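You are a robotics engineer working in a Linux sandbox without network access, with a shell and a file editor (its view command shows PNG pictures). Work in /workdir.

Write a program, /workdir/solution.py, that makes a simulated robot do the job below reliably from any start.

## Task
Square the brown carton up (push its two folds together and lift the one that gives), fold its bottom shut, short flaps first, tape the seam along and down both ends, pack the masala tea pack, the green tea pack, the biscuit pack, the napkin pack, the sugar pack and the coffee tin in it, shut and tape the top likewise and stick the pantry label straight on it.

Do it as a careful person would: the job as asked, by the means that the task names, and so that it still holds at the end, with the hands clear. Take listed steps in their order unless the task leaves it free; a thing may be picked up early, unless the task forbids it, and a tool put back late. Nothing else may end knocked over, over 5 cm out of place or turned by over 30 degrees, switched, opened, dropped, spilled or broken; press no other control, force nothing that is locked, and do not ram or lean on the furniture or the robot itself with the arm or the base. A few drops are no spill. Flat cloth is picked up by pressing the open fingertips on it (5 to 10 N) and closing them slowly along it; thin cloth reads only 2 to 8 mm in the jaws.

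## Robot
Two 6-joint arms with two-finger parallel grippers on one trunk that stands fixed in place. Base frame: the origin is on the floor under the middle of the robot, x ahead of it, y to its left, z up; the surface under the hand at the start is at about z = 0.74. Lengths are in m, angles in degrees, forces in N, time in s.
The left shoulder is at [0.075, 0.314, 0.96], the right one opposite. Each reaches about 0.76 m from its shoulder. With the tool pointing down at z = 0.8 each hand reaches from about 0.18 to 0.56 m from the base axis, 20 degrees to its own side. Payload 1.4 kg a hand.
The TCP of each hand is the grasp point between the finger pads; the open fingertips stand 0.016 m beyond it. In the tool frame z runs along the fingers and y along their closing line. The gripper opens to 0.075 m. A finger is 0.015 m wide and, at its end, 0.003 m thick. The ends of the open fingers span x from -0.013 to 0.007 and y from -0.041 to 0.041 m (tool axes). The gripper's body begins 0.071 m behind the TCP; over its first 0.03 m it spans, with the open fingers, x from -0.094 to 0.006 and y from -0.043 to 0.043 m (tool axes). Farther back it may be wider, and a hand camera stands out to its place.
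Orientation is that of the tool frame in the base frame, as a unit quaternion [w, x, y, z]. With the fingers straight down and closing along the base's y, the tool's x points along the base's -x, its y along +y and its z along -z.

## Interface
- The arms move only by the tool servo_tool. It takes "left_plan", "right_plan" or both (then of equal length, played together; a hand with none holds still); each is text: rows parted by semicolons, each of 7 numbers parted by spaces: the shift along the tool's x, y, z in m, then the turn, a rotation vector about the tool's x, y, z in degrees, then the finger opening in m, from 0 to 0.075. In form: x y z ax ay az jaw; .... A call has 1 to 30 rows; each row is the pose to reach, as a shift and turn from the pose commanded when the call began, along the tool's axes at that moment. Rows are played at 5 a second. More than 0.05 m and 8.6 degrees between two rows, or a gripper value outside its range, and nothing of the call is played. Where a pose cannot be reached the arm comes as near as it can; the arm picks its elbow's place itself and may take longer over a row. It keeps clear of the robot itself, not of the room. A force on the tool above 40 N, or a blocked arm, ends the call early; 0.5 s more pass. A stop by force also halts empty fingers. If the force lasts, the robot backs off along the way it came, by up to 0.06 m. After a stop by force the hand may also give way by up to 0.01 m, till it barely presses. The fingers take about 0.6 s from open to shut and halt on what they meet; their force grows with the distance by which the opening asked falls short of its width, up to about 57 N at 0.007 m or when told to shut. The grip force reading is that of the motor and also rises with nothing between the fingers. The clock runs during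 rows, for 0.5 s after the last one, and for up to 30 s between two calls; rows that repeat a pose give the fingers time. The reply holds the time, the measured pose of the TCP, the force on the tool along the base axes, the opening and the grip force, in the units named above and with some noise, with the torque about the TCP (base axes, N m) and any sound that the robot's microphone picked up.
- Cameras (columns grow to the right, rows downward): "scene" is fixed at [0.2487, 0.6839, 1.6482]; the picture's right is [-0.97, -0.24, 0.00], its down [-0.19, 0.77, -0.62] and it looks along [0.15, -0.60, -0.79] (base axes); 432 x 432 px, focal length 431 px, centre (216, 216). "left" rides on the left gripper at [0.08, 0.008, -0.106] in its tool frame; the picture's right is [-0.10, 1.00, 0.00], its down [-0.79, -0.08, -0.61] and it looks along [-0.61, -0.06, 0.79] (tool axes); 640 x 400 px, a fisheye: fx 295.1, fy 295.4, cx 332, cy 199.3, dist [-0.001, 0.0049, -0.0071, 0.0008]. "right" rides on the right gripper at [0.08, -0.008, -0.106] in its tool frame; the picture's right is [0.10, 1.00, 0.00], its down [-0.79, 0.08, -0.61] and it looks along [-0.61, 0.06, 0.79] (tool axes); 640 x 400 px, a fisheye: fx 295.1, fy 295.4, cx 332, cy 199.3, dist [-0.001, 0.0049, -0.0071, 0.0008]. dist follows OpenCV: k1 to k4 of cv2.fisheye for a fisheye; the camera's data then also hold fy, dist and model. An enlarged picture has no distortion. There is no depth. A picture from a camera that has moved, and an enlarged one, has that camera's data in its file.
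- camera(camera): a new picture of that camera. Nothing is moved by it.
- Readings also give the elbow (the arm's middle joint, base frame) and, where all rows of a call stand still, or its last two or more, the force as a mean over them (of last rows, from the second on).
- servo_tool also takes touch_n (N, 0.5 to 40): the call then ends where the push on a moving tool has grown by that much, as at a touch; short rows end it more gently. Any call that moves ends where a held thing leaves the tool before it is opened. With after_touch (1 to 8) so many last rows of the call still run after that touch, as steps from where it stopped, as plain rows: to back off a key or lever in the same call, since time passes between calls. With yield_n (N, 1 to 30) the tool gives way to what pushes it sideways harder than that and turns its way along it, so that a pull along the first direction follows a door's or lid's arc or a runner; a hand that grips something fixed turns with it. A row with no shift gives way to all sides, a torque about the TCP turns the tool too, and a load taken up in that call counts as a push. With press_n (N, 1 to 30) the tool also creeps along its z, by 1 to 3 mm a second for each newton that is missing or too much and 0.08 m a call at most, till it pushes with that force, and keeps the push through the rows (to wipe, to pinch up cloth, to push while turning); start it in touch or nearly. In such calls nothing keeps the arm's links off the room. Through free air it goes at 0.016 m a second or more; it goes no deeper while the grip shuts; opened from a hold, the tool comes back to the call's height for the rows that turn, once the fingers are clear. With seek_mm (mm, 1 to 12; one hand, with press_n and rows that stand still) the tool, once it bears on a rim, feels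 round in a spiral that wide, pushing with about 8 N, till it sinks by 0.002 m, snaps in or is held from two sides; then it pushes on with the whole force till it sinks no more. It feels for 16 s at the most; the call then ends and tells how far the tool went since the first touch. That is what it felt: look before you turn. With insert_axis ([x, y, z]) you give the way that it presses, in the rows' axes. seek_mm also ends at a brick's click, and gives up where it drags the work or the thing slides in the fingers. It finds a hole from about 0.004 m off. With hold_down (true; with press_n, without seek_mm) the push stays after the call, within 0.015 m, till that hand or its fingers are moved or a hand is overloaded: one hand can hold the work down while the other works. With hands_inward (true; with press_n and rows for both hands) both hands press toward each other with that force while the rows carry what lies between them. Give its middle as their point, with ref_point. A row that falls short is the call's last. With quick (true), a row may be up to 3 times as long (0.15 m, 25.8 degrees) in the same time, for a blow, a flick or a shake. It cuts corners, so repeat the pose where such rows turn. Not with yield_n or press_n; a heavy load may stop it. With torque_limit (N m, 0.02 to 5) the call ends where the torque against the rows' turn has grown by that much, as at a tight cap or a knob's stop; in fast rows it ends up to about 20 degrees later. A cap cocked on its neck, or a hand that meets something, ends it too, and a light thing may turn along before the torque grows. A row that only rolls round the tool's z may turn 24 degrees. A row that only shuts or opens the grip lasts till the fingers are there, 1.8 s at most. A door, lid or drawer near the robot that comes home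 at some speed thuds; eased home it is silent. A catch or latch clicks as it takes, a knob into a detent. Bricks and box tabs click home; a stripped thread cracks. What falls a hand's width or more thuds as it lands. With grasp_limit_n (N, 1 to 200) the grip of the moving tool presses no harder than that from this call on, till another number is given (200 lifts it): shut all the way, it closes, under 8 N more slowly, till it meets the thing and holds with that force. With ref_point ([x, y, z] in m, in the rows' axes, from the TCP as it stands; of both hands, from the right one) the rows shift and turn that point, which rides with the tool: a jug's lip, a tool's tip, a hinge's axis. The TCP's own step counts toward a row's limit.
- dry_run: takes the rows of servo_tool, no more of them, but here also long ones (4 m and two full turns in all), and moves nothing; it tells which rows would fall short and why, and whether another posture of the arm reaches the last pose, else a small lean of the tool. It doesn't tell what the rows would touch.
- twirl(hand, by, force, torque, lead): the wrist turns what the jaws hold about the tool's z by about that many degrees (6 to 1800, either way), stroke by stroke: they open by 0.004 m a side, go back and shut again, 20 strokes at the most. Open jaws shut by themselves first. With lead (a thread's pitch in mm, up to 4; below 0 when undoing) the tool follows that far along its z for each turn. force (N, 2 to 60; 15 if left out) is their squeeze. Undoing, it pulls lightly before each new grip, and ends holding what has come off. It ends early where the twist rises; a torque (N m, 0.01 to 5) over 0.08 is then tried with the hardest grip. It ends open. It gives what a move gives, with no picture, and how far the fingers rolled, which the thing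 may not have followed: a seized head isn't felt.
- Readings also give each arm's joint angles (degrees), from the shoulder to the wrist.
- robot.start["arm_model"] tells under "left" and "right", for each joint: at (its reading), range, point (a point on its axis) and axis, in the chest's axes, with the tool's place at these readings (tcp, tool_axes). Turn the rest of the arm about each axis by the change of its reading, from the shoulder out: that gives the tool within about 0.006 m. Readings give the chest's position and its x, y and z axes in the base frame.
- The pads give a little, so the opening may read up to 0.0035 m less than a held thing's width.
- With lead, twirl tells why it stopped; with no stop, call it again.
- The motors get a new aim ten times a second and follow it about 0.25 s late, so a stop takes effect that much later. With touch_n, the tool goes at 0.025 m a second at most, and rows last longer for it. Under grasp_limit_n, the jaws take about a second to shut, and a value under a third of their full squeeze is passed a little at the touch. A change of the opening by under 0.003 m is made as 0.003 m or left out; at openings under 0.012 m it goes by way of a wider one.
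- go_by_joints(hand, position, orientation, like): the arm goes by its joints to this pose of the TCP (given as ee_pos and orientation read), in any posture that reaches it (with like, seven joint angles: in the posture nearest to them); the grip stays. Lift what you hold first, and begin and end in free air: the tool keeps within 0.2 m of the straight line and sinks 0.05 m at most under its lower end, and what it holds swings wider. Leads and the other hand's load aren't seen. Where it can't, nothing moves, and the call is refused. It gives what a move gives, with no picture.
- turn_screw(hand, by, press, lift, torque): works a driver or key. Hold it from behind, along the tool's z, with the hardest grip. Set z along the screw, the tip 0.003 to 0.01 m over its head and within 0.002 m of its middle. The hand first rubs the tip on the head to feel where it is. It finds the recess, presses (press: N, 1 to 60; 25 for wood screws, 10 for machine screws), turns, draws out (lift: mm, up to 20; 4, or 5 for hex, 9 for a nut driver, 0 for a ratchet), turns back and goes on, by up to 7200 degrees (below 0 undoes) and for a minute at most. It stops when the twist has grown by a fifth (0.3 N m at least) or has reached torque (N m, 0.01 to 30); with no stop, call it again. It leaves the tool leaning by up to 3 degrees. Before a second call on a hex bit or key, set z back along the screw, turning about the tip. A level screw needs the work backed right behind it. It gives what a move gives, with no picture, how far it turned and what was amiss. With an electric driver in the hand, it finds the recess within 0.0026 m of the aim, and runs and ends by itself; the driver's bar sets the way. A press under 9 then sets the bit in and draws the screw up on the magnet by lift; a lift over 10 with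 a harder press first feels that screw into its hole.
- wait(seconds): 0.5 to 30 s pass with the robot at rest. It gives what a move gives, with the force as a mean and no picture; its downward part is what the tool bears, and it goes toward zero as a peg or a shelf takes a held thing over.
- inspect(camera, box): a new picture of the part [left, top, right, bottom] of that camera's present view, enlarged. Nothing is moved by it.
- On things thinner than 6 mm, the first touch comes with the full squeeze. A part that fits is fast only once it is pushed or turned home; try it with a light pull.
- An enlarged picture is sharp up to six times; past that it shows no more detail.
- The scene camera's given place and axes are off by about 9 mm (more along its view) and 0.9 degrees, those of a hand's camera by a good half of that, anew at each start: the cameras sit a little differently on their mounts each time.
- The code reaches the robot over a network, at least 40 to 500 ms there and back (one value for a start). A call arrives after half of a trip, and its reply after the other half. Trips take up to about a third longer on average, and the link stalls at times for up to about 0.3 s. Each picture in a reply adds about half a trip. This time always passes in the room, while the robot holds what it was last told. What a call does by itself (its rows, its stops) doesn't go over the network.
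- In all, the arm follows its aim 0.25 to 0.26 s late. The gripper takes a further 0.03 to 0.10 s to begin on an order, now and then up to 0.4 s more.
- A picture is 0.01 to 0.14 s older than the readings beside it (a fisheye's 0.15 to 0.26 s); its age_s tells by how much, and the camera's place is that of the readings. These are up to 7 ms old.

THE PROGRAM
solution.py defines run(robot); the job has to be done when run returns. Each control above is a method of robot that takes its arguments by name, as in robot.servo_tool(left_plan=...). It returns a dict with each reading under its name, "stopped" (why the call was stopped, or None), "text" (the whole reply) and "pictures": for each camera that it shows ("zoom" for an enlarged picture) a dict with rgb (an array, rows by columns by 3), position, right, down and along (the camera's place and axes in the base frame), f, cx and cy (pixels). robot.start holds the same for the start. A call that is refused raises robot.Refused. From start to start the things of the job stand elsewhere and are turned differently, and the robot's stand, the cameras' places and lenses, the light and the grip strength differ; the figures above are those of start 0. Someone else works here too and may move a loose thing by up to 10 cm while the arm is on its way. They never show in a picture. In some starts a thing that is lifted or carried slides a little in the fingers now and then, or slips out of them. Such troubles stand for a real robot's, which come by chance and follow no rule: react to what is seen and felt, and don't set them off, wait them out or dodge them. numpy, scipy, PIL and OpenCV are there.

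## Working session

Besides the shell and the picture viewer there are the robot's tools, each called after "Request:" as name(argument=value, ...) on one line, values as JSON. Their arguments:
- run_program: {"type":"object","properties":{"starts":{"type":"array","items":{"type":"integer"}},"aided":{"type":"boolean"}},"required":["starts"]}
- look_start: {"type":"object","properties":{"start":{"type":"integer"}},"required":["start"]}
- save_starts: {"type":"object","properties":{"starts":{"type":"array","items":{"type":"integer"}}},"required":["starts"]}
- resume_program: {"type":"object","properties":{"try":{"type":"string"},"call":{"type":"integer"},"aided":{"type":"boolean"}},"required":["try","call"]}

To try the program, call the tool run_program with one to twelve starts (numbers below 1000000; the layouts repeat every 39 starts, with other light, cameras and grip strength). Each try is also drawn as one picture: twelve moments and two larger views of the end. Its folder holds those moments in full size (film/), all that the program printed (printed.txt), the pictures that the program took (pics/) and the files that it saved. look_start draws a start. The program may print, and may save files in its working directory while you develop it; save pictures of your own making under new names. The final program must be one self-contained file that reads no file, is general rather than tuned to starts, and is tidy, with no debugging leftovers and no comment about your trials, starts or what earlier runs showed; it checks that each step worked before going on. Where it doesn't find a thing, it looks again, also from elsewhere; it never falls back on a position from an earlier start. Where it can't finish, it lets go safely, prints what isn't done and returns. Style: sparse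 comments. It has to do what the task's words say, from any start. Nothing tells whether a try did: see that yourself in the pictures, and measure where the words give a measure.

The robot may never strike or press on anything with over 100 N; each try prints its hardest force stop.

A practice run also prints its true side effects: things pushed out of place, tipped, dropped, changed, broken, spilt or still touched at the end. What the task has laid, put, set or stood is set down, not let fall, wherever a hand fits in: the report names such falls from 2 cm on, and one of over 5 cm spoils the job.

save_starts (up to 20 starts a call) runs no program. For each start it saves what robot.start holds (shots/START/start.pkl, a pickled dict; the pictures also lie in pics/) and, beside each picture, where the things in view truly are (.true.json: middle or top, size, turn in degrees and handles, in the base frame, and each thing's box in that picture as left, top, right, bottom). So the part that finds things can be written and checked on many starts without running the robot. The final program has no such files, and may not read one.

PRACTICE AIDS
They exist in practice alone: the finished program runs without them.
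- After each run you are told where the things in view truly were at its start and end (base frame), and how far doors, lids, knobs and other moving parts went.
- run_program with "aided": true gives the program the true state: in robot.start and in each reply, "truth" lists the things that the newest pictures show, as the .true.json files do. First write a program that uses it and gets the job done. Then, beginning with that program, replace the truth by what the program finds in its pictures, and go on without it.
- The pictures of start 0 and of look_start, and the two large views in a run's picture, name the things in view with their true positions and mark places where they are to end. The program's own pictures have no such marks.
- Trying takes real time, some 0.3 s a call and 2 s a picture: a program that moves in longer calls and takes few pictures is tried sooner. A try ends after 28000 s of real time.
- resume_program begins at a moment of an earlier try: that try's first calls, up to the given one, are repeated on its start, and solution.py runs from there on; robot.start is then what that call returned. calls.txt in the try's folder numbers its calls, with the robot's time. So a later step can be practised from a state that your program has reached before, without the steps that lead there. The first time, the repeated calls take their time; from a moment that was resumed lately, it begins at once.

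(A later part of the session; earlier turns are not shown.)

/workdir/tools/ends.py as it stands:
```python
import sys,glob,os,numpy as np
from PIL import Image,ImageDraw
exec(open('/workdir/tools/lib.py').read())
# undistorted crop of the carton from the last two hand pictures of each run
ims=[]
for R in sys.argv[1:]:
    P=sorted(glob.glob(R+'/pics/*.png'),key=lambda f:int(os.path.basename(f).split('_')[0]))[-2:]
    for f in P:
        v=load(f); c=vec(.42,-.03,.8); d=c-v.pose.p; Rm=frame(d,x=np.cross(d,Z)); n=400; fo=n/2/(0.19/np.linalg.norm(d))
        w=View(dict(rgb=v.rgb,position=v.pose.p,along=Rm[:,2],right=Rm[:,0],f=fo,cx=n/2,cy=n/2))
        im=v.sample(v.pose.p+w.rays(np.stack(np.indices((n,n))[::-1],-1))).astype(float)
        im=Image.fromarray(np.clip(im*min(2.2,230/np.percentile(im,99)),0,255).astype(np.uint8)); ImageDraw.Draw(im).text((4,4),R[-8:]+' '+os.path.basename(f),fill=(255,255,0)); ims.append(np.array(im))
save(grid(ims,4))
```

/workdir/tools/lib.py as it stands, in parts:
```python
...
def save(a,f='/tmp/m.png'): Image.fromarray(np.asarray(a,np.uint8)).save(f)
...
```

View /tmp/m.png

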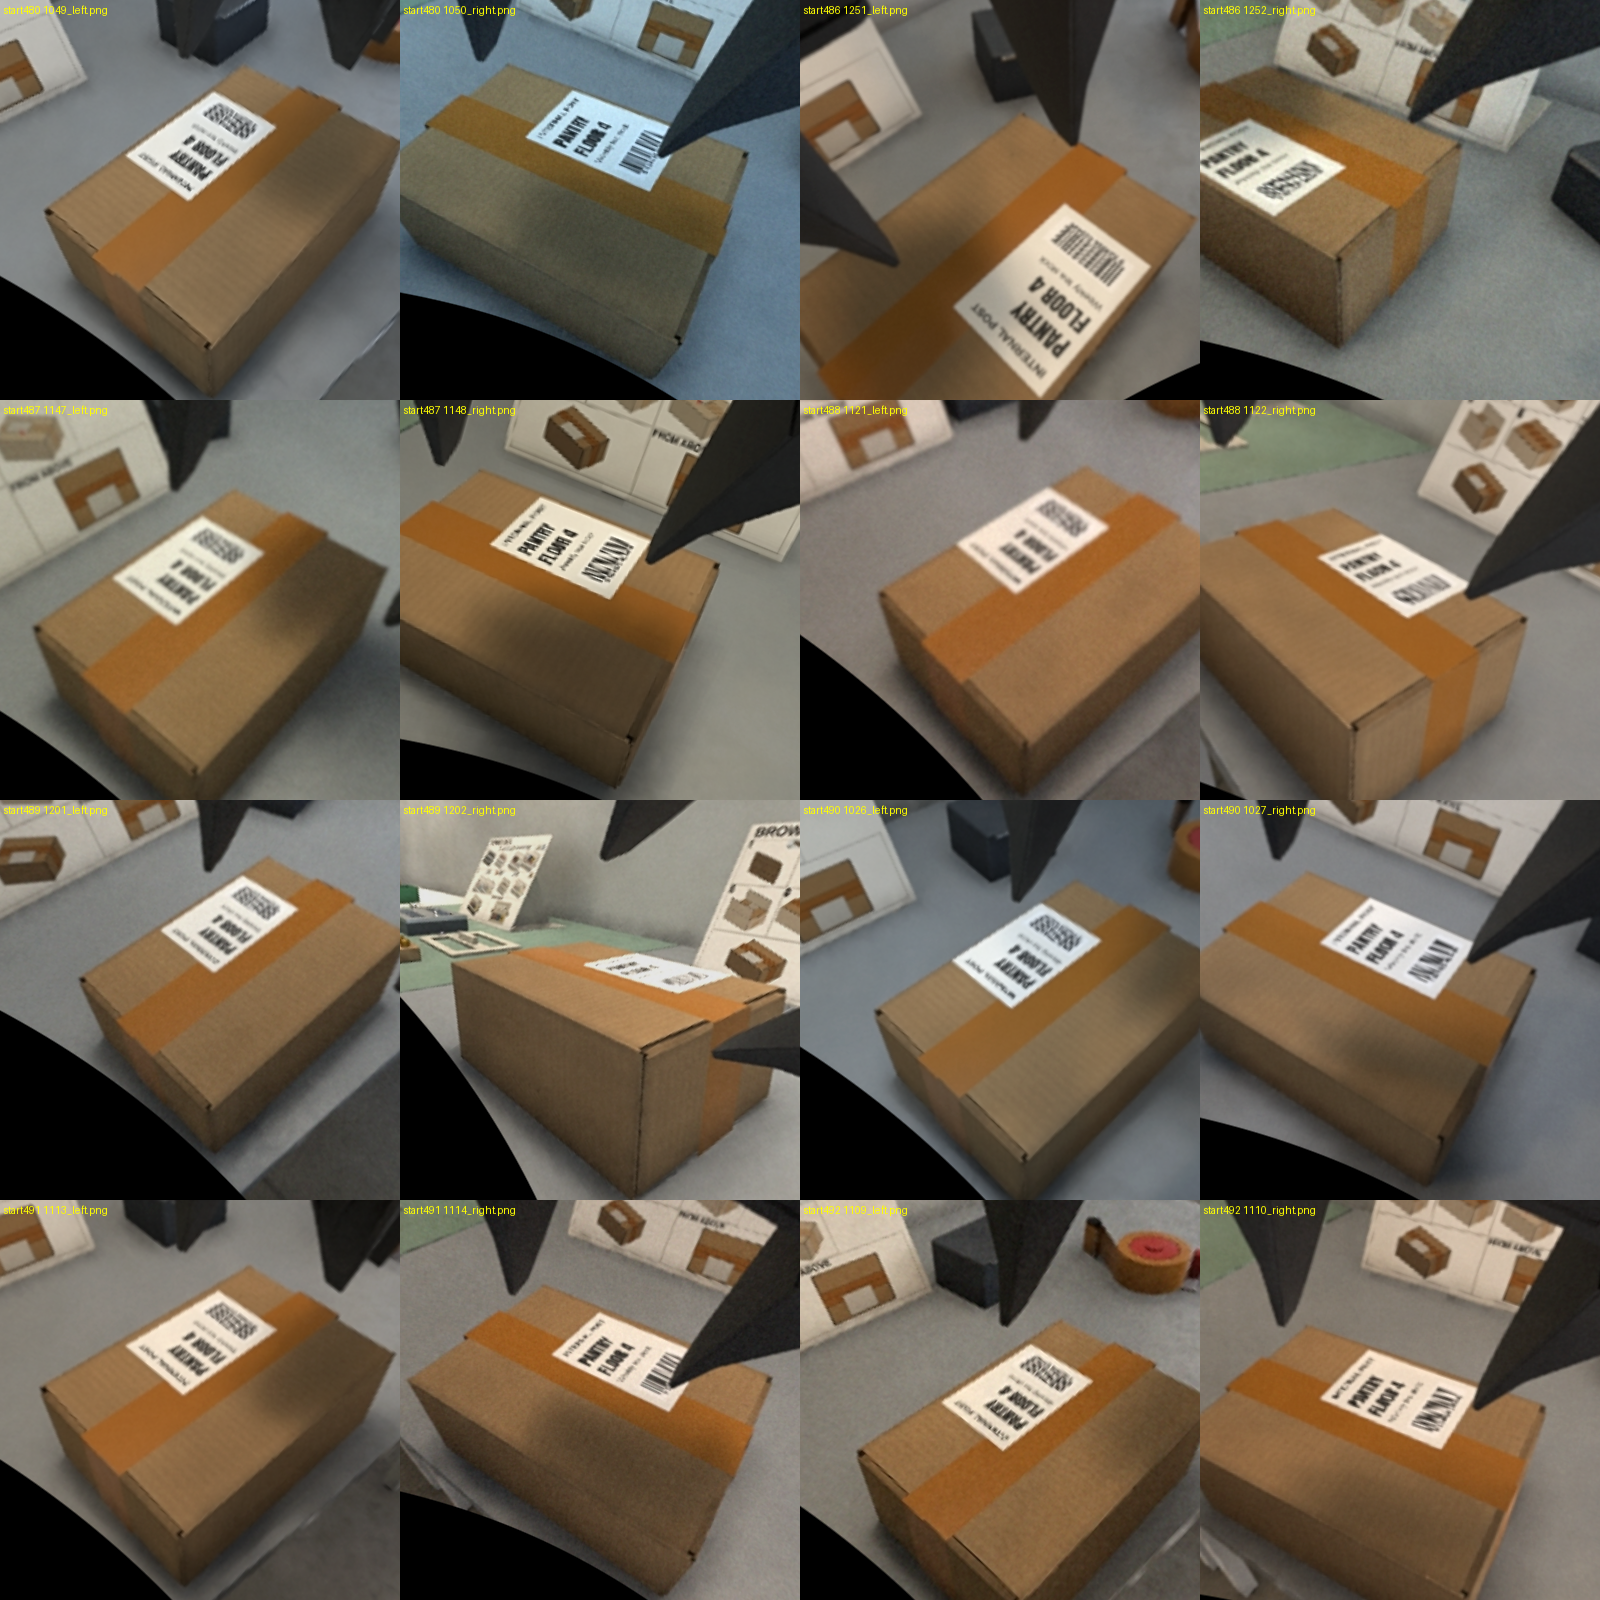

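View /tmp/packed.png

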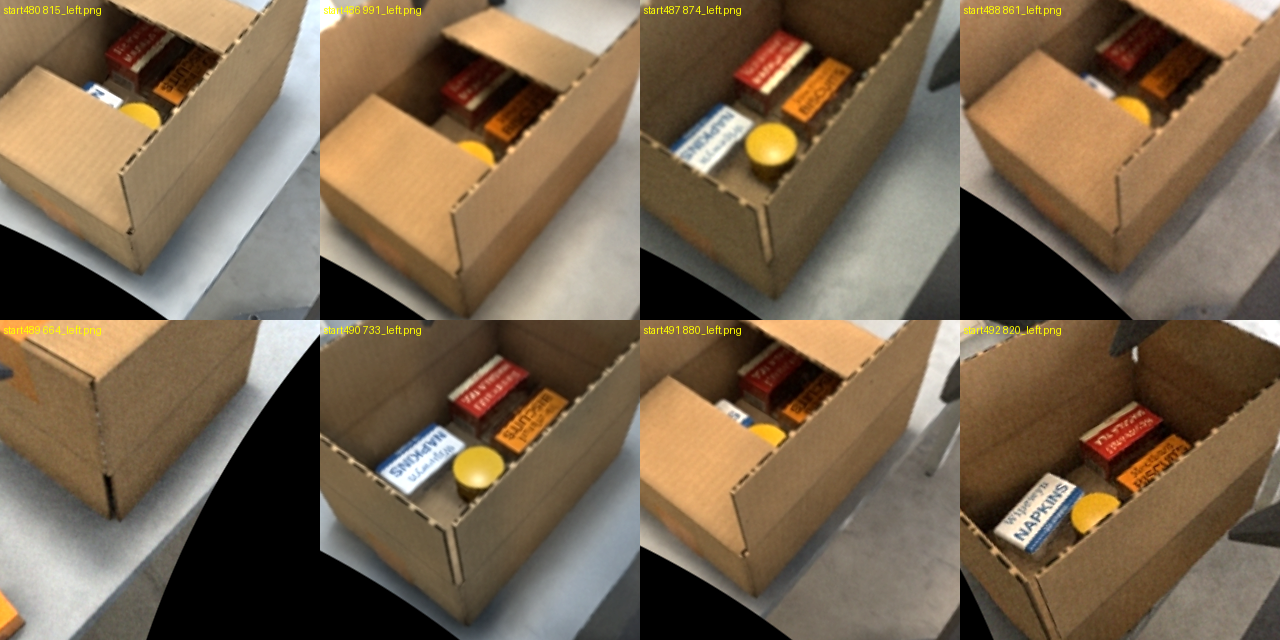

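Request:
run_program(starts=[493,494,495,496,497,498,499,500])

```text
start 493: the program ran to its end; ended at 2554 s after 1101 calls; force stops 0; side effects: none; picture: runs/136_start493/film.png
truly, at the start (base frame, m): brown carton middle [0.43, -0.049, 0.742], turned -92.0 degrees; masala tea pack middle [0.633, 0.135, 0.76], turned -105.0 degrees; brown carton inside top [0.386, -0.047, 0.828], turned -92.0 degrees; green tea pack middle [0.397, 0.197, 0.76], turned -13.0 degrees; biscuit pack middle [0.683, -0.046, 0.755], turned -68.0 degrees; napkin pack middle [0.546, 0.241, 0.753], turned 29.0 degrees; sugar pack middle [0.642, -0.208, 0.757], turned -35.0 degrees; coffee tin middle [0.579, 0.331, 0.76], turned 168.0 degrees; pantry label middle [0.766, -0.301, 0.815], turned -93.0 degrees; brown carton front bottom flap middle [0.337, -0.046, 0.742], turned to 0.0 degrees (shut 90.0, open 0.0); brown carton back bottom flap middle [0.331, -0.216, 0.752], turned to 0.0 degrees (shut 90.0, open 0.0); brown carton left bottom flap middle [0.342, -0.006, 0.749], turned to 0.0 degrees (shut 90.0, open 0.0); brown carton back wall middle [0.424, -0.219, 0.752], turned to 178.0 degrees (shut 90.0, open 0.0); brown carton left wall middle [0.432, -0.009, 0.749], turned to 2.0 degrees (shut 90.0, open 0.0); brown carton front top flap middle [0.524, -0.052, 0.742], turned to 0.0 degrees (shut 90.0, open 0.0); brown carton left top flap middle [0.522, -0.012, 0.749], turned to 0.0 degrees (shut 90.0, open 0.0)
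truly, at the end (base frame, m): brown carton middle [0.489, -0.028, 0.792], turned -87.0 degrees; pantry label middle [0.442, -0.037, 0.845], turned 4.0 degrees; red tape gun middle [0.532, -0.546, 0.769], turned 19.0 degrees; brown carton right wall middle [0.41, -0.161, 0.792], turned to 89.2 degrees (shut 90.0, open 0.0); brown carton right top flap middle [0.407, -0.118, 0.839], turned to 89.9 degrees (shut 90.0, open 0.0); brown carton left wall middle [0.395, 0.092, 0.792], turned to 89.2 degrees (shut 90.0, open 0.0); brown carton right bottom flap middle [0.407, -0.118, 0.745], turned to 89.7 degrees (shut 90.0, open 0.0); brown carton left top flap middle [0.398, 0.049, 0.839], turned to 89.9 degrees (shut 90.0, open 0.0)
truly, parts that move: brown carton front bottom flap turns from 90 (shut) to 0 (open) degrees: 0 at the start, -1.6 to 90.3 on the way, 90 at the end; brown carton back bottom flap turns from 90 (shut) to 0 (open) degrees: 0 at the start, -13.5 to 90.3 on the way, 90 at the end; brown carton left bottom flap turns from 90 (shut) to 0 (open) degrees: 0 at the start, 0 to 150.1 on the way, 89.7 at the end; brown carton back wall turns from 90 (shut) to 0 (open) degrees: 178 at the start, 45 to 178 on the way, 90.8 at the end; brown carton left wall turns from 90 (shut) to 0 (open) degrees: 2 at the start, 2 to 135 on the way, 89.2 at the end; brown carton front top flap turns from 90 (shut) to 0 (open) degrees: 0 at the start, -0.3 to 90.3 on the way, 90.2 at the end; brown carton left top flap turns from 90 (shut) to 0 (open) degrees: 0 at the start, 0 to 122.7 on the way, 89.9 at the end; brown carton back top flap turns from 90 (shut) to 0 (open) degrees: 0 at the start, -9.4 to 90.3 on the way, 90 at the end
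The carton is packed, taped and labelled.

start 494: the program ran to its end; ended at 2414 s after 1091 calls; force stops 0; side effects: none; picture: runs/136_start494/film.png
truly, at the start (base frame, m): brown carton middle [0.424, -0.087, 0.742], turned -91.0 degrees; masala tea pack middle [0.293, 0.08, 0.76], turned 8.0 degrees; brown carton inside top [0.38, -0.086, 0.828], turned -91.0 degrees; green tea pack middle [0.352, 0.306, 0.76], turned 34.0 degrees; biscuit pack middle [0.395, 0.134, 0.755], turned -73.0 degrees; napkin pack middle [0.507, 0.179, 0.753], turned -116.0 degrees; sugar pack middle [0.606, -0.123, 0.757], turned -158.0 degrees; coffee tin middle [0.288, 0.172, 0.76], turned 135.0 degrees; pantry label middle [0.734, -0.294, 0.815], turned -113.0 degrees; brown carton front bottom flap middle [0.33, -0.085, 0.742], turned to 0.0 degrees (shut 90.0, open 0.0); brown carton left bottom flap middle [0.335, -0.045, 0.749], turned to 0.0 degrees (shut 90.0, open 0.0); brown carton back bottom flap middle [0.327, -0.255, 0.752], turned to 0.0 degrees (shut 90.0, open 0.0); brown carton left wall middle [0.425, -0.047, 0.749], turned to 2.0 degrees (shut 90.0, open 0.0); brown carton right bottom flap middle [0.33, -0.295, 0.745], turned to -0.0 degrees (shut 90.0, open 0.0); brown carton back wall middle [0.421, -0.257, 0.752], turned to 178.0 degrees (shut 90.0, open 0.0); brown carton front top flap middle [0.518, -0.088, 0.742], turned to 0.0 degrees (shut 90.0, open 0.0)
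truly, at the end (base frame, m): brown carton middle [0.444, -0.028, 0.792], turned -86.0 degrees; pantry label middle [0.399, -0.041, 0.845], turned 5.0 degrees; red tape gun middle [0.506, -0.581, 0.769], turned 1.0 degrees; brown carton right wall middle [0.367, -0.162, 0.792], turned to 89.2 degrees (shut 90.0, open 0.0); brown carton right top flap middle [0.363, -0.119, 0.839], turned to 90.0 degrees (shut 90.0, open 0.0); brown carton left wall middle [0.348, 0.091, 0.792], turned to 89.2 degrees (shut 90.0, open 0.0); brown carton right bottom flap middle [0.363, -0.119, 0.745], turned to 89.7 degrees (shut 90.0, open 0.0); brown carton left top flap middle [0.352, 0.048, 0.839], turned to 90.0 degrees (shut 90.0, open 0.0)
truly, parts that move: brown carton front bottom flap turns from 90 (shut) to 0 (open) degrees: 0 at the start, 0 to 90.3 on the way, 90 at the end; brown carton left bottom flap turns from 90 (shut) to 0 (open) degrees: 0 at the start, 0 to 150.2 on the way, 89.7 at the end; brown carton back bottom flap turns from 90 (shut) to 0 (open) degrees: 0 at the start, -13.7 to 90.3 on the way, 90 at the end; brown carton left wall turns from 90 (shut) to 0 (open) degrees: 2 at the start, 2 to 135 on the way, 89.2 at the end; brown carton right bottom flap turns from 90 (shut) to 0 (open) degrees: -0 at the start, -0 to 145.1 on the way, 89.7 at the end; brown carton back wall turns from 90 (shut) to 0 (open) degrees: 178 at the start, 45 to 178 on the way, 90.8 at the end; brown carton front top flap turns from 90 (shut) to 0 (open) degrees: 0 at the start, -0.4 to 90.3 on the way, 90.2 at the end; brown carton back top flap turns from 90 (shut) to 0 (open) degrees: 0 at the start, -11.1 to 90.3 on the way, 89.9 at the end
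The carton is packed, taped and labelled.

start 495: the program ran to its end; ended at 2692 s after 1081 calls; force stops 0; side effects: none; picture: runs/136_start495/film.png
truly, at the start (base frame, m): brown carton middle [0.476, -0.153, 0.742], turned -94.0 degrees; masala tea pack middle [0.284, 0.033, 0.76], turned -26.0 degrees; brown carton inside top [0.431, -0.15, 0.828], turned -94.0 degrees; green tea pack middle [0.392, 0.208, 0.76], turned -29.0 degrees; biscuit pack middle [0.456, 0.101, 0.755], turned -44.0 degrees; napkin pack middle [0.248, 0.184, 0.753], turned 71.0 degrees; sugar pack middle [0.604, 0.049, 0.757], turned 107.0 degrees; coffee tin middle [0.509, 0.277, 0.76], turned -135.0 degrees; pantry label middle [0.739, -0.308, 0.815], turned -92.0 degrees; brown carton front bottom flap middle [0.382, -0.147, 0.742], turned to 0.0 degrees (shut 90.0, open 0.0); brown carton left bottom flap middle [0.389, -0.107, 0.749], turned to 0.0 degrees (shut 90.0, open 0.0); brown carton back bottom flap middle [0.371, -0.316, 0.752], turned to 0.0 degrees (shut 90.0, open 0.0); brown carton left wall middle [0.479, -0.113, 0.749], turned to 2.0 degrees (shut 90.0, open 0.0); brown carton back wall middle [0.464, -0.323, 0.752], turned to 178.0 degrees (shut 90.0, open 0.0); brown carton left top flap middle [0.568, -0.119, 0.749], turned to 0.0 degrees (shut 90.0, open 0.0); brown carton front top flap middle [0.569, -0.16, 0.742], turned to 0.0 degrees (shut 90.0, open 0.0)
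truly, at the end (base frame, m): brown carton middle [0.44, -0.014, 0.792], turned -84.0 degrees; pantry label middle [0.397, -0.027, 0.845], turned 7.0 degrees; parts board middle [0.293, 0.7, 0.757], turned -90.0 degrees; red tape gun middle [0.501, -0.591, 0.769], turned -1.0 degrees; brown carton right wall middle [0.367, -0.151, 0.792], turned to 89.0 degrees (shut 90.0, open 0.0); cover plate middle [0.453, 0.695, 0.753], turned -90.0 degrees; brown carton right top flap middle [0.362, -0.109, 0.839], turned to 89.9 degrees (shut 90.0, open 0.0); brown carton left wall middle [0.339, 0.101, 0.792], turned to 89.0 degrees (shut 90.0, open 0.0); brown carton left top flap middle [0.345, 0.058, 0.839], turned to 89.9 degrees (shut 90.0, open 0.0); brown carton right bottom flap middle [0.362, -0.109, 0.745], turned to 89.7 degrees (shut 90.0, open 0.0)
truly, parts that move: brown carton front bottom flap turns from 90 (shut) to 0 (open) degrees: 0 at the start, 0 to 90.3 on the way, 90 at the end; brown carton left bottom flap turns from 90 (shut) to 0 (open) degrees: 0 at the start, 0 to 148.5 on the way, 89.7 at the end; brown carton back bottom flap turns from 90 (shut) to 0 (open) degrees: 0 at the start, -12.5 to 90.3 on the way, 90 at the end; brown carton left wall turns from 90 (shut) to 0 (open) degrees: 2 at the start, 2 to 135 on the way, 89 at the end; brown carton back wall turns from 90 (shut) to 0 (open) degrees: 178 at the start, 45 to 178 on the way, 91 at the end; brown carton left top flap turns from 90 (shut) to 0 (open) degrees: 0 at the start, 0 to 124.2 on the way, 89.9 at the end; brown carton front top flap turns from 90 (shut) to 0 (open) degrees: 0 at the start, -0.3 to 90.3 on the way, 90.2 at the end; brown carton back top flap turns from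 90 (shut) to 0 (open) degrees: 0 at the start, -10 to 90.3 on the way, 89.9 at the end
The carton is packed, taped and labelled.

start 496: the program ran to its end; ended at 2446 s after 1059 calls; force stops 0; side effects: none; picture: runs/136_start496/film.png
truly, at the start (base frame, m): brown carton middle [0.459, -0.084, 0.742], turned -99.0 degrees; masala tea pack middle [0.351, 0.195, 0.76], turned -179.0 degrees; brown carton inside top [0.415, -0.077, 0.828], turned -99.0 degrees; green tea pack middle [0.386, 0.36, 0.76], turned 93.0 degrees; biscuit pack middle [0.297, 0.331, 0.755], turned 33.0 degrees; napkin pack middle [0.55, 0.241, 0.753], turned 97.0 degrees; sugar pack middle [0.601, 0.129, 0.757], turned 179.0 degrees; coffee tin middle [0.326, 0.107, 0.76], turned 50.0 degrees; pantry label middle [0.677, -0.263, 0.815], turned -124.0 degrees; brown carton front bottom flap middle [0.366, -0.07, 0.742], turned to 0.0 degrees (shut 90.0, open 0.0); brown carton left bottom flap middle [0.376, -0.031, 0.749], turned to 0.0 degrees (shut 90.0, open 0.0); brown carton back bottom flap middle [0.34, -0.237, 0.752], turned to 0.0 degrees (shut 90.0, open 0.0); brown carton left wall middle [0.465, -0.045, 0.749], turned to 2.0 degrees (shut 90.0, open 0.0); brown carton back wall middle [0.432, -0.252, 0.752], turned to 178.0 degrees (shut 90.0, open 0.0); brown carton front top flap middle [0.552, -0.099, 0.742], turned to 0.0 degrees (shut 90.0, open 0.0); brown carton left top flap middle [0.554, -0.059, 0.749], turned to 0.0 degrees (shut 90.0, open 0.0)
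truly, at the end (base frame, m): brown carton middle [0.449, -0.027, 0.792], turned -87.0 degrees; pantry label middle [0.318, -0.049, 0.845], turned 5.0 degrees; red tape gun middle [0.546, -0.537, 0.769], turned 18.0 degrees; brown carton right wall middle [0.369, -0.16, 0.792], turned to 89.3 degrees (shut 90.0, open 0.0); brown carton right top flap middle [0.367, -0.117, 0.839], turned to 89.9 degrees (shut 90.0, open 0.0); brown carton left wall middle [0.355, 0.093, 0.792], turned to 89.3 degrees (shut 90.0, open 0.0); brown carton left top flap middle [0.358, 0.05, 0.839], turned to 89.9 degrees (shut 90.0, open 0.0)
truly, parts that move: brown carton front bottom flap turns from 90 (shut) to 0 (open) degrees: 0 at the start, -0.6 to 90.3 on the way, 90 at the end; brown carton left bottom flap turns from 90 (shut) to 0 (open) degrees: 0 at the start, 0 to 150.3 on the way, 89.7 at the end; brown carton back bottom flap turns from 90 (shut) to 0 (open) degrees: 0 at the start, -12.5 to 90.3 on the way, 90 at the end; brown carton left wall turns from 90 (shut) to 0 (open) degrees: 2 at the start, 2 to 135 on the way, 89.3 at the end; brown carton back wall turns from 90 (shut) to 0 (open) degrees: 178 at the start, 45 to 178 on the way, 90.7 at the end; brown carton front top flap turns from 90 (shut) to 0 (open) degrees: 0 at the start, 0 to 90.3 on the way, 90.1 at the end; brown carton left top flap turns from 90 (shut) to 0 (open) degrees: 0 at the start, 0 to 123.8 on the way, 89.9 at the end; brown carton back top flap turns from 90 (shut) to 0 (open) degrees: 0 at the start, -8.2 to 90.3 on the way, 90 at the end
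The carton is packed, taped and labelled.

start 497: the program ran to its end; ended at 2280 s after 1039 calls; force stops 0; side effects: none; picture: runs/136_start497/film.png
truly, at the start (base frame, m): brown carton middle [0.347, -0.096, 0.742], turned -83.0 degrees; masala tea pack middle [0.314, 0.106, 0.76], turned 92.0 degrees; brown carton inside top [0.303, -0.101, 0.828], turned -83.0 degrees; green tea pack middle [0.288, 0.219, 0.76], turned -120.0 degrees; biscuit pack middle [0.604, -0.139, 0.755], turned 102.0 degrees; napkin pack middle [0.408, 0.18, 0.753], turned 0.0 degrees; sugar pack middle [0.505, 0.168, 0.757], turned -103.0 degrees; coffee tin middle [0.61, 0.04, 0.76], turned -60.0 degrees; pantry label middle [0.633, -0.345, 0.815], turned -90.0 degrees; brown carton front bottom flap middle [0.254, -0.107, 0.742], turned to 0.0 degrees (shut 90.0, open 0.0); brown carton back bottom flap middle [0.274, -0.276, 0.752], turned to 0.0 degrees (shut 90.0, open 0.0); brown carton left bottom flap middle [0.253, -0.067, 0.749], turned to 0.0 degrees (shut 90.0, open 0.0); brown carton back wall middle [0.367, -0.265, 0.752], turned to 178.0 degrees (shut 90.0, open 0.0); brown carton left wall middle [0.343, -0.056, 0.749], turned to 2.0 degrees (shut 90.0, open 0.0); brown carton front top flap middle [0.441, -0.085, 0.742], turned to 0.0 degrees (shut 90.0, open 0.0); brown carton back top flap middle [0.461, -0.254, 0.752], turned to 0.0 degrees (shut 90.0, open 0.0)
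truly, at the end (base frame, m): brown carton middle [0.449, -0.025, 0.792], turned -87.0 degrees; pantry label middle [0.403, -0.037, 0.845], turned 4.0 degrees; red tape gun middle [0.403, -0.547, 0.769], turned 10.0 degrees; brown carton right wall middle [0.369, -0.156, 0.792], turned to 90.1 degrees (shut 90.0, open 0.0); brown carton right top flap middle [0.367, -0.113, 0.839], turned to 89.8 degrees (shut 90.0, open 0.0); brown carton left wall middle [0.356, 0.098, 0.792], turned to 90.1 degrees (shut 90.0, open 0.0); label feeder middle [0.659, -0.345, 0.777], turned -90.0 degrees; brown carton left top flap middle [0.358, 0.054, 0.839], turned to 89.8 degrees (shut 90.0, open 0.0)
truly, parts that move: brown carton front bottom flap turns from 90 (shut) to 0 (open) degrees: 0 at the start, -0.4 to 90.3 on the way, 90 at the end; brown carton back bottom flap turns from 90 (shut) to 0 (open) degrees: 0 at the start, -15.4 to 90.3 on the way, 90 at the end; brown carton left bottom flap turns from 90 (shut) to 0 (open) degrees: 0 at the start, 0 to 149.9 on the way, 89.7 at the end; brown carton back wall turns from 90 (shut) to 0 (open) degrees: 178 at the start, 45 to 178 on the way, 89.9 at the end; brown carton left wall turns from 90 (shut) to 0 (open) degrees: 2 at the start, 2 to 135 on the way, 90.1 at the end; brown carton front top flap turns from 90 (shut) to 0 (open) degrees: 0 at the start, -0.3 to 90.3 on the way, 90.1 at the end; brown carton back top flap turns from 90 (shut) to 0 (open) degrees: 0 at the start, -9.3 to 90.3 on the way, 90 at the end; brown carton left top flap turns from 90 (shut) to 0 (open) degrees: 0 at the start, 0 to 122.5 on the way, 89.8 at the end
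The carton is packed, taped and labelled.

start 498: the program ran to its end; ended at 2990 s after 1135 calls; force stops 0; side effects: none; picture: runs/136_start498/film.png
truly, at the start (base frame, m): brown carton middle [0.441, -0.059, 0.742], turned -91.0 degrees; masala tea pack middle [0.586, 0.258, 0.76], turned 46.0 degrees; brown carton inside top [0.396, -0.058, 0.828], turned -91.0 degrees; green tea pack middle [0.363, 0.173, 0.76], turned 46.0 degrees; biscuit pack middle [0.545, 0.166, 0.755], turned 174.0 degrees; napkin pack middle [0.65, 0.047, 0.753], turned 94.0 degrees; sugar pack middle [0.633, -0.135, 0.757], turned -76.0 degrees; coffee tin middle [0.455, 0.141, 0.76], turned 175.0 degrees; pantry label middle [0.725, -0.297, 0.815], turned -94.0 degrees; brown carton front bottom flap middle [0.347, -0.057, 0.742], turned to 0.0 degrees (shut 90.0, open 0.0); brown carton left bottom flap middle [0.352, -0.017, 0.749], turned to 0.0 degrees (shut 90.0, open 0.0); brown carton back bottom flap middle [0.344, -0.227, 0.752], turned to 0.0 degrees (shut 90.0, open 0.0); brown carton left wall middle [0.442, -0.019, 0.749], turned to 2.0 degrees (shut 90.0, open 0.0); brown carton right bottom flap middle [0.347, -0.267, 0.745], turned to -0.0 degrees (shut 90.0, open 0.0); brown carton back wall middle [0.438, -0.229, 0.752], turned to 178.0 degrees (shut 90.0, open 0.0); brown carton right wall middle [0.437, -0.269, 0.745], turned to 2.0 degrees (shut 90.0, open 0.0)
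truly, at the end (base frame, m): brown carton middle [0.499, -0.024, 0.792], turned -84.0 degrees; pantry label middle [0.458, -0.043, 0.845], turned 5.0 degrees; parts board middle [0.343, 0.75, 0.757], turned -90.0 degrees; brown carton right wall middle [0.425, -0.159, 0.792], turned to 89.6 degrees (shut 90.0, open 0.0); red tape gun middle [0.587, -0.492, 0.769], turned 15.0 degrees; brown carton right top flap middle [0.421, -0.116, 0.839], turned to 89.9 degrees (shut 90.0, open 0.0); cover plate middle [0.503, 0.745, 0.753], turned -90.0 degrees; brown carton left wall middle [0.4, 0.093, 0.792], turned to 89.6 degrees (shut 90.0, open 0.0)
truly, parts that move: brown carton front bottom flap turns from 90 (shut) to 0 (open) degrees: 0 at the start, -2.1 to 90.3 on the way, 90 at the end; brown carton left bottom flap turns from 90 (shut) to 0 (open) degrees: 0 at the start, 0 to 150.4 on the way, 89.7 at the end; brown carton back bottom flap turns from 90 (shut) to 0 (open) degrees: 0 at the start, -14.5 to 90.3 on the way, 90 at the end; brown carton left wall turns from 90 (shut) to 0 (open) degrees: 2 at the start, 2 to 104.2 on the way, 89.6 at the end; brown carton right bottom flap turns from 90 (shut) to 0 (open) degrees: -0 at the start, -0 to 148.1 on the way, 89.7 at the end; brown carton back wall turns from 90 (shut) to 0 (open) degrees: 178 at the start, 45 to 178 on the way, 90.4 at the end; brown carton right wall turns from 90 (shut) to 0 (open) degrees: 2 at the start, 2 to 135 on the way, 89.6 at the end; brown carton left top flap turns from 90 (shut) to 0 (open) degrees: 0 at the start, 0 to 126.2 on the way, 89.9 at the end
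The carton is packed, taped and labelled.

start 499: the program ran to its end; ended at 2736 s after 1104 calls; force stops 0; side effects: none; picture: runs/136_start499/film.png
truly, at the start (base frame, m): brown carton middle [0.392, -0.094, 0.742], turned -77.0 degrees; masala tea pack middle [0.553, 0.2, 0.76], turned -38.0 degrees; brown carton inside top [0.349, -0.104, 0.828], turned -77.0 degrees; green tea pack middle [0.379, 0.141, 0.76], turned -179.0 degrees; biscuit pack middle [0.406, 0.357, 0.755], turned 144.0 degrees; napkin pack middle [0.691, 0.325, 0.753], turned 59.0 degrees; sugar pack middle [0.688, 0.161, 0.757], turned 96.0 degrees; coffee tin middle [0.629, 0.003, 0.76], turned 104.0 degrees; pantry label middle [0.811, -0.294, 0.815], turned -97.0 degrees; brown carton left bottom flap middle [0.295, -0.075, 0.749], turned to 0.0 degrees (shut 90.0, open 0.0); brown carton front bottom flap middle [0.301, -0.115, 0.742], turned to 0.0 degrees (shut 90.0, open 0.0); brown carton left wall middle [0.383, -0.055, 0.749], turned to 2.0 degrees (shut 90.0, open 0.0); brown carton back bottom flap middle [0.339, -0.28, 0.752], turned to 0.0 degrees (shut 90.0, open 0.0); brown carton back wall middle [0.43, -0.259, 0.752], turned to 178.0 degrees (shut 90.0, open 0.0); brown carton left top flap middle [0.471, -0.034, 0.749], turned to 0.0 degrees (shut 90.0, open 0.0); brown carton front top flap middle [0.483, -0.072, 0.742], turned to 0.0 degrees (shut 90.0, open 0.0)
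truly, at the end (base frame, m): brown carton middle [0.495, -0.02, 0.792], turned -84.0 degrees; pantry label middle [0.447, -0.032, 0.845], turned 5.0 degrees; red tape gun middle [0.593, -0.5, 0.769], turned -4.0 degrees; brown carton right wall middle [0.422, -0.154, 0.792], turned to 90.1 degrees (shut 90.0, open 0.0); parts board middle [0.393, 0.75, 0.757], turned -90.0 degrees; brown carton right top flap middle [0.418, -0.111, 0.839], turned to 90.0 degrees (shut 90.0, open 0.0); brown carton left wall middle [0.396, 0.098, 0.792], turned to 90.1 degrees (shut 90.0, open 0.0); brown carton right bottom flap middle [0.418, -0.111, 0.745], turned to 89.7 degrees (shut 90.0, open 0.0); cover plate middle [0.553, 0.745, 0.753], turned -90.0 degrees
truly, parts that move: brown carton left bottom flap turns from 90 (shut) to 0 (open) degrees: 0 at the start, 0 to 150.7 on the way, 89.7 at the end; brown carton front bottom flap turns from 90 (shut) to 0 (open) degrees: 0 at the start, -2.7 to 90.3 on the way, 90 at the end; brown carton left wall turns from 90 (shut) to 0 (open) degrees: 2 at the start, 2 to 135 on the way, 90.1 at the end; brown carton back bottom flap turns from 90 (shut) to 0 (open) degrees: 0 at the start, -12.8 to 90.4 on the way, 90 at the end; brown carton back wall turns from 90 (shut) to 0 (open) degrees: 178 at the start, 45 to 178 on the way, 89.9 at the end; brown carton left top flap turns from 90 (shut) to 0 (open) degrees: 0 at the start, 0 to 124.9 on the way, 90 at the end; brown carton front top flap turns from 90 (shut) to 0 (open) degrees: 0 at the start, 0 to 90.3 on the way, 90.2 at the end; brown carton back top flap turns from 90 (shut) to 0 (open) degrees: 0 at the start, -8.7 to 90.3 on the way, 89.7 at the end
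The carton is packed, taped and labelled.

start 500: the program ran to its end; ended at 2352 s after 1006 calls; force stops 0; side effects: none; picture: runs/136_start500/film.png
truly, at the start (base frame, m): brown carton middle [0.426, -0.127, 0.742], turned -69.0 degrees; masala tea pack middle [0.44, 0.113, 0.76], turned -137.0 degrees; brown carton inside top [0.384, -0.143, 0.828], turned -69.0 degrees; green tea pack middle [0.648, 0.138, 0.76], turned -138.0 degrees; biscuit pack middle [0.628, 0.017, 0.755], turned -176.0 degrees; napkin pack middle [0.315, 0.148, 0.753], turned -45.0 degrees; sugar pack middle [0.538, 0.135, 0.757], turned 82.0 degrees; coffee tin middle [0.414, 0.211, 0.76], turned 128.0 degrees; pantry label middle [0.693, -0.435, 0.815], turned -113.0 degrees; brown carton left bottom flap middle [0.327, -0.122, 0.749], turned to 0.0 degrees (shut 90.0, open 0.0); brown carton front bottom flap middle [0.338, -0.161, 0.742], turned to 0.0 degrees (shut 90.0, open 0.0); fuse carrier middle [0.343, 0.65, 0.765], turned 180.0 degrees; parts board middle [0.343, 0.65, 0.757], turned -90.0 degrees; brown carton left wall middle [0.411, -0.089, 0.749], turned to 2.0 degrees (shut 90.0, open 0.0); brown carton back bottom flap middle [0.4, -0.319, 0.752], turned to 0.0 degrees (shut 90.0, open 0.0); brown carton back wall middle [0.487, -0.285, 0.752], turned to 178.0 degrees (shut 90.0, open 0.0)
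truly, at the end (base frame, m): brown carton middle [0.466, -0.02, 0.792], turned -83.0 degrees; pantry label middle [0.427, -0.031, 0.845], turned 6.0 degrees; parts board middle [0.343, 0.65, 0.757], turned -90.0 degrees; red tape gun middle [0.447, -0.659, 0.769], turned 18.0 degrees; cover plate middle [0.503, 0.645, 0.753], turned -90.0 degrees; brown carton right wall middle [0.394, -0.156, 0.792], turned to 90.2 degrees (shut 90.0, open 0.0); brown carton right top flap middle [0.39, -0.113, 0.839], turned to 89.9 degrees (shut 90.0, open 0.0); brown carton left wall middle [0.365, 0.096, 0.792], turned to 90.2 degrees (shut 90.0, open 0.0); brown carton right bottom flap middle [0.39, -0.113, 0.745], turned to 89.7 degrees (shut 90.0, open 0.0); brown carton left top flap middle [0.37, 0.053, 0.839], turned to 89.9 degrees (shut 90.0, open 0.0)
truly, parts that move: brown carton left bottom flap turns from 90 (shut) to 0 (open) degrees: 0 at the start, 0 to 149.7 on the way, 89.7 at the end; brown carton front bottom flap turns from 90 (shut) to 0 (open) degrees: 0 at the start, -1.6 to 90.3 on the way, 90 at the end; brown carton left wall turns from 90 (shut) to 0 (open) degrees: 2 at the start, 2 to 135 on the way, 90.2 at the end; brown carton back bottom flap turns from 90 (shut) to 0 (open) degrees: 0 at the start, -14.8 to 90.3 on the way, 90 at the end; brown carton back wall turns from 90 (shut) to 0 (open) degrees: 178 at the start, 45 to 178 on the way, 89.8 at the end; brown carton left top flap turns from 90 (shut) to 0 (open) degrees: 0 at the start, 0 to 122.9 on the way, 89.9 at the end; brown carton back top flap turns from 90 (shut) to 0 (open) degrees: 0 at the start, -10.1 to 90.3 on the way, 89.9 at the end; brown carton front top flap turns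 from 90 (shut) to 0 (open) degrees: 0 at the start, 0 to 90.3 on the way, 90.2 at the end
The carton is packed, taped and labelled.
```

```bash
cd /workdir && cmp solution.py final_v6.py && echo same; python3 tools/ends.py runs/136_* && python3 tools/packed.py runs/136_*
cat runs/135_*/printed.txt runs/136_*/printed.txt | sort | uniq -c
grep -n "#" solution.py | head; grep -nE "open\(|truth|pickle|import " solution.py | head -20
ls runs/136_start500/film
python3 - <<'E'
from PIL import Image, ImageDraw
import glob
R=sorted(glob.glob('/workdir/runs/135_*')+glob.glob('/workdir/runs/136_*'))
W=Image.new('RGB',(1600,1600))
for i,r in enumerate(R):
    f=[p for p in sorted(glob.glob(r+'/film/*.png'))]
    s=[p for p in f if 'scene' in p] or f
    im=Image.open(s[-1]).convert('RGB').resize((400,400)); ImageDraw.Draw(im).text((4,4),r[-8:]+' '+s[-1].split('/')[-1],fill=(255,255,0)); W.paste(im,(i%4*400,i//4*400))
W.save('/tmp/over.png')
E
```

```text
same
     16 The carton is packed, taped and labelled.
      1 Trying again to square the carton up: the carton could not be squared up.
386:        if self.ended and 'left the tool' in self.ended:  # the fingers need time to shut before their opening tells it
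675:# Colours are (log red/green, log blue/green) against the table's grey: two ends of a range and its width.
877:# The gun rests on its side plate, on its face, on roll and handle, or on roller and handle.
895:        if shaded:  # the hand's shadow may lie across a white top
1309:    if just_found and name != TIN:  # from afar, a good on its end may pass for a lying one
1314:    if quality < 0.65:  # it is gone, or it lies in the hand's shadow
2590:# Two rows of three; the first two of a row are pushed to the long walls. Each is let down at x, y and slid to the right.
1:import contextlib
2:import copy
3:import functools
4:import itertools
5:import math
7:import cv2
8:import numpy as np
9:from scipy.linalg import block_diag
10:from scipy.optimize import least_squares
11:from scipy.sparse import coo_matrix
12:from scipy.sparse.csgraph import connected_components
13:from scipy.spatial.transform import Rotation
1690:def fold_open(rig, scene, sheet, start, height):
1756:        scene.carton, scene.sheet = lying_on(sheet, fold_open(rig, scene, sheet, start, height)), None
00_0s.png
01_70s.png
02_128s.png
03_228s.png
04_357s.png
05_556s.png
06_784s.png
07_1031s.png
08_1272s.png
09_1569s.png
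10_1957s.png
11_2352s.png
```

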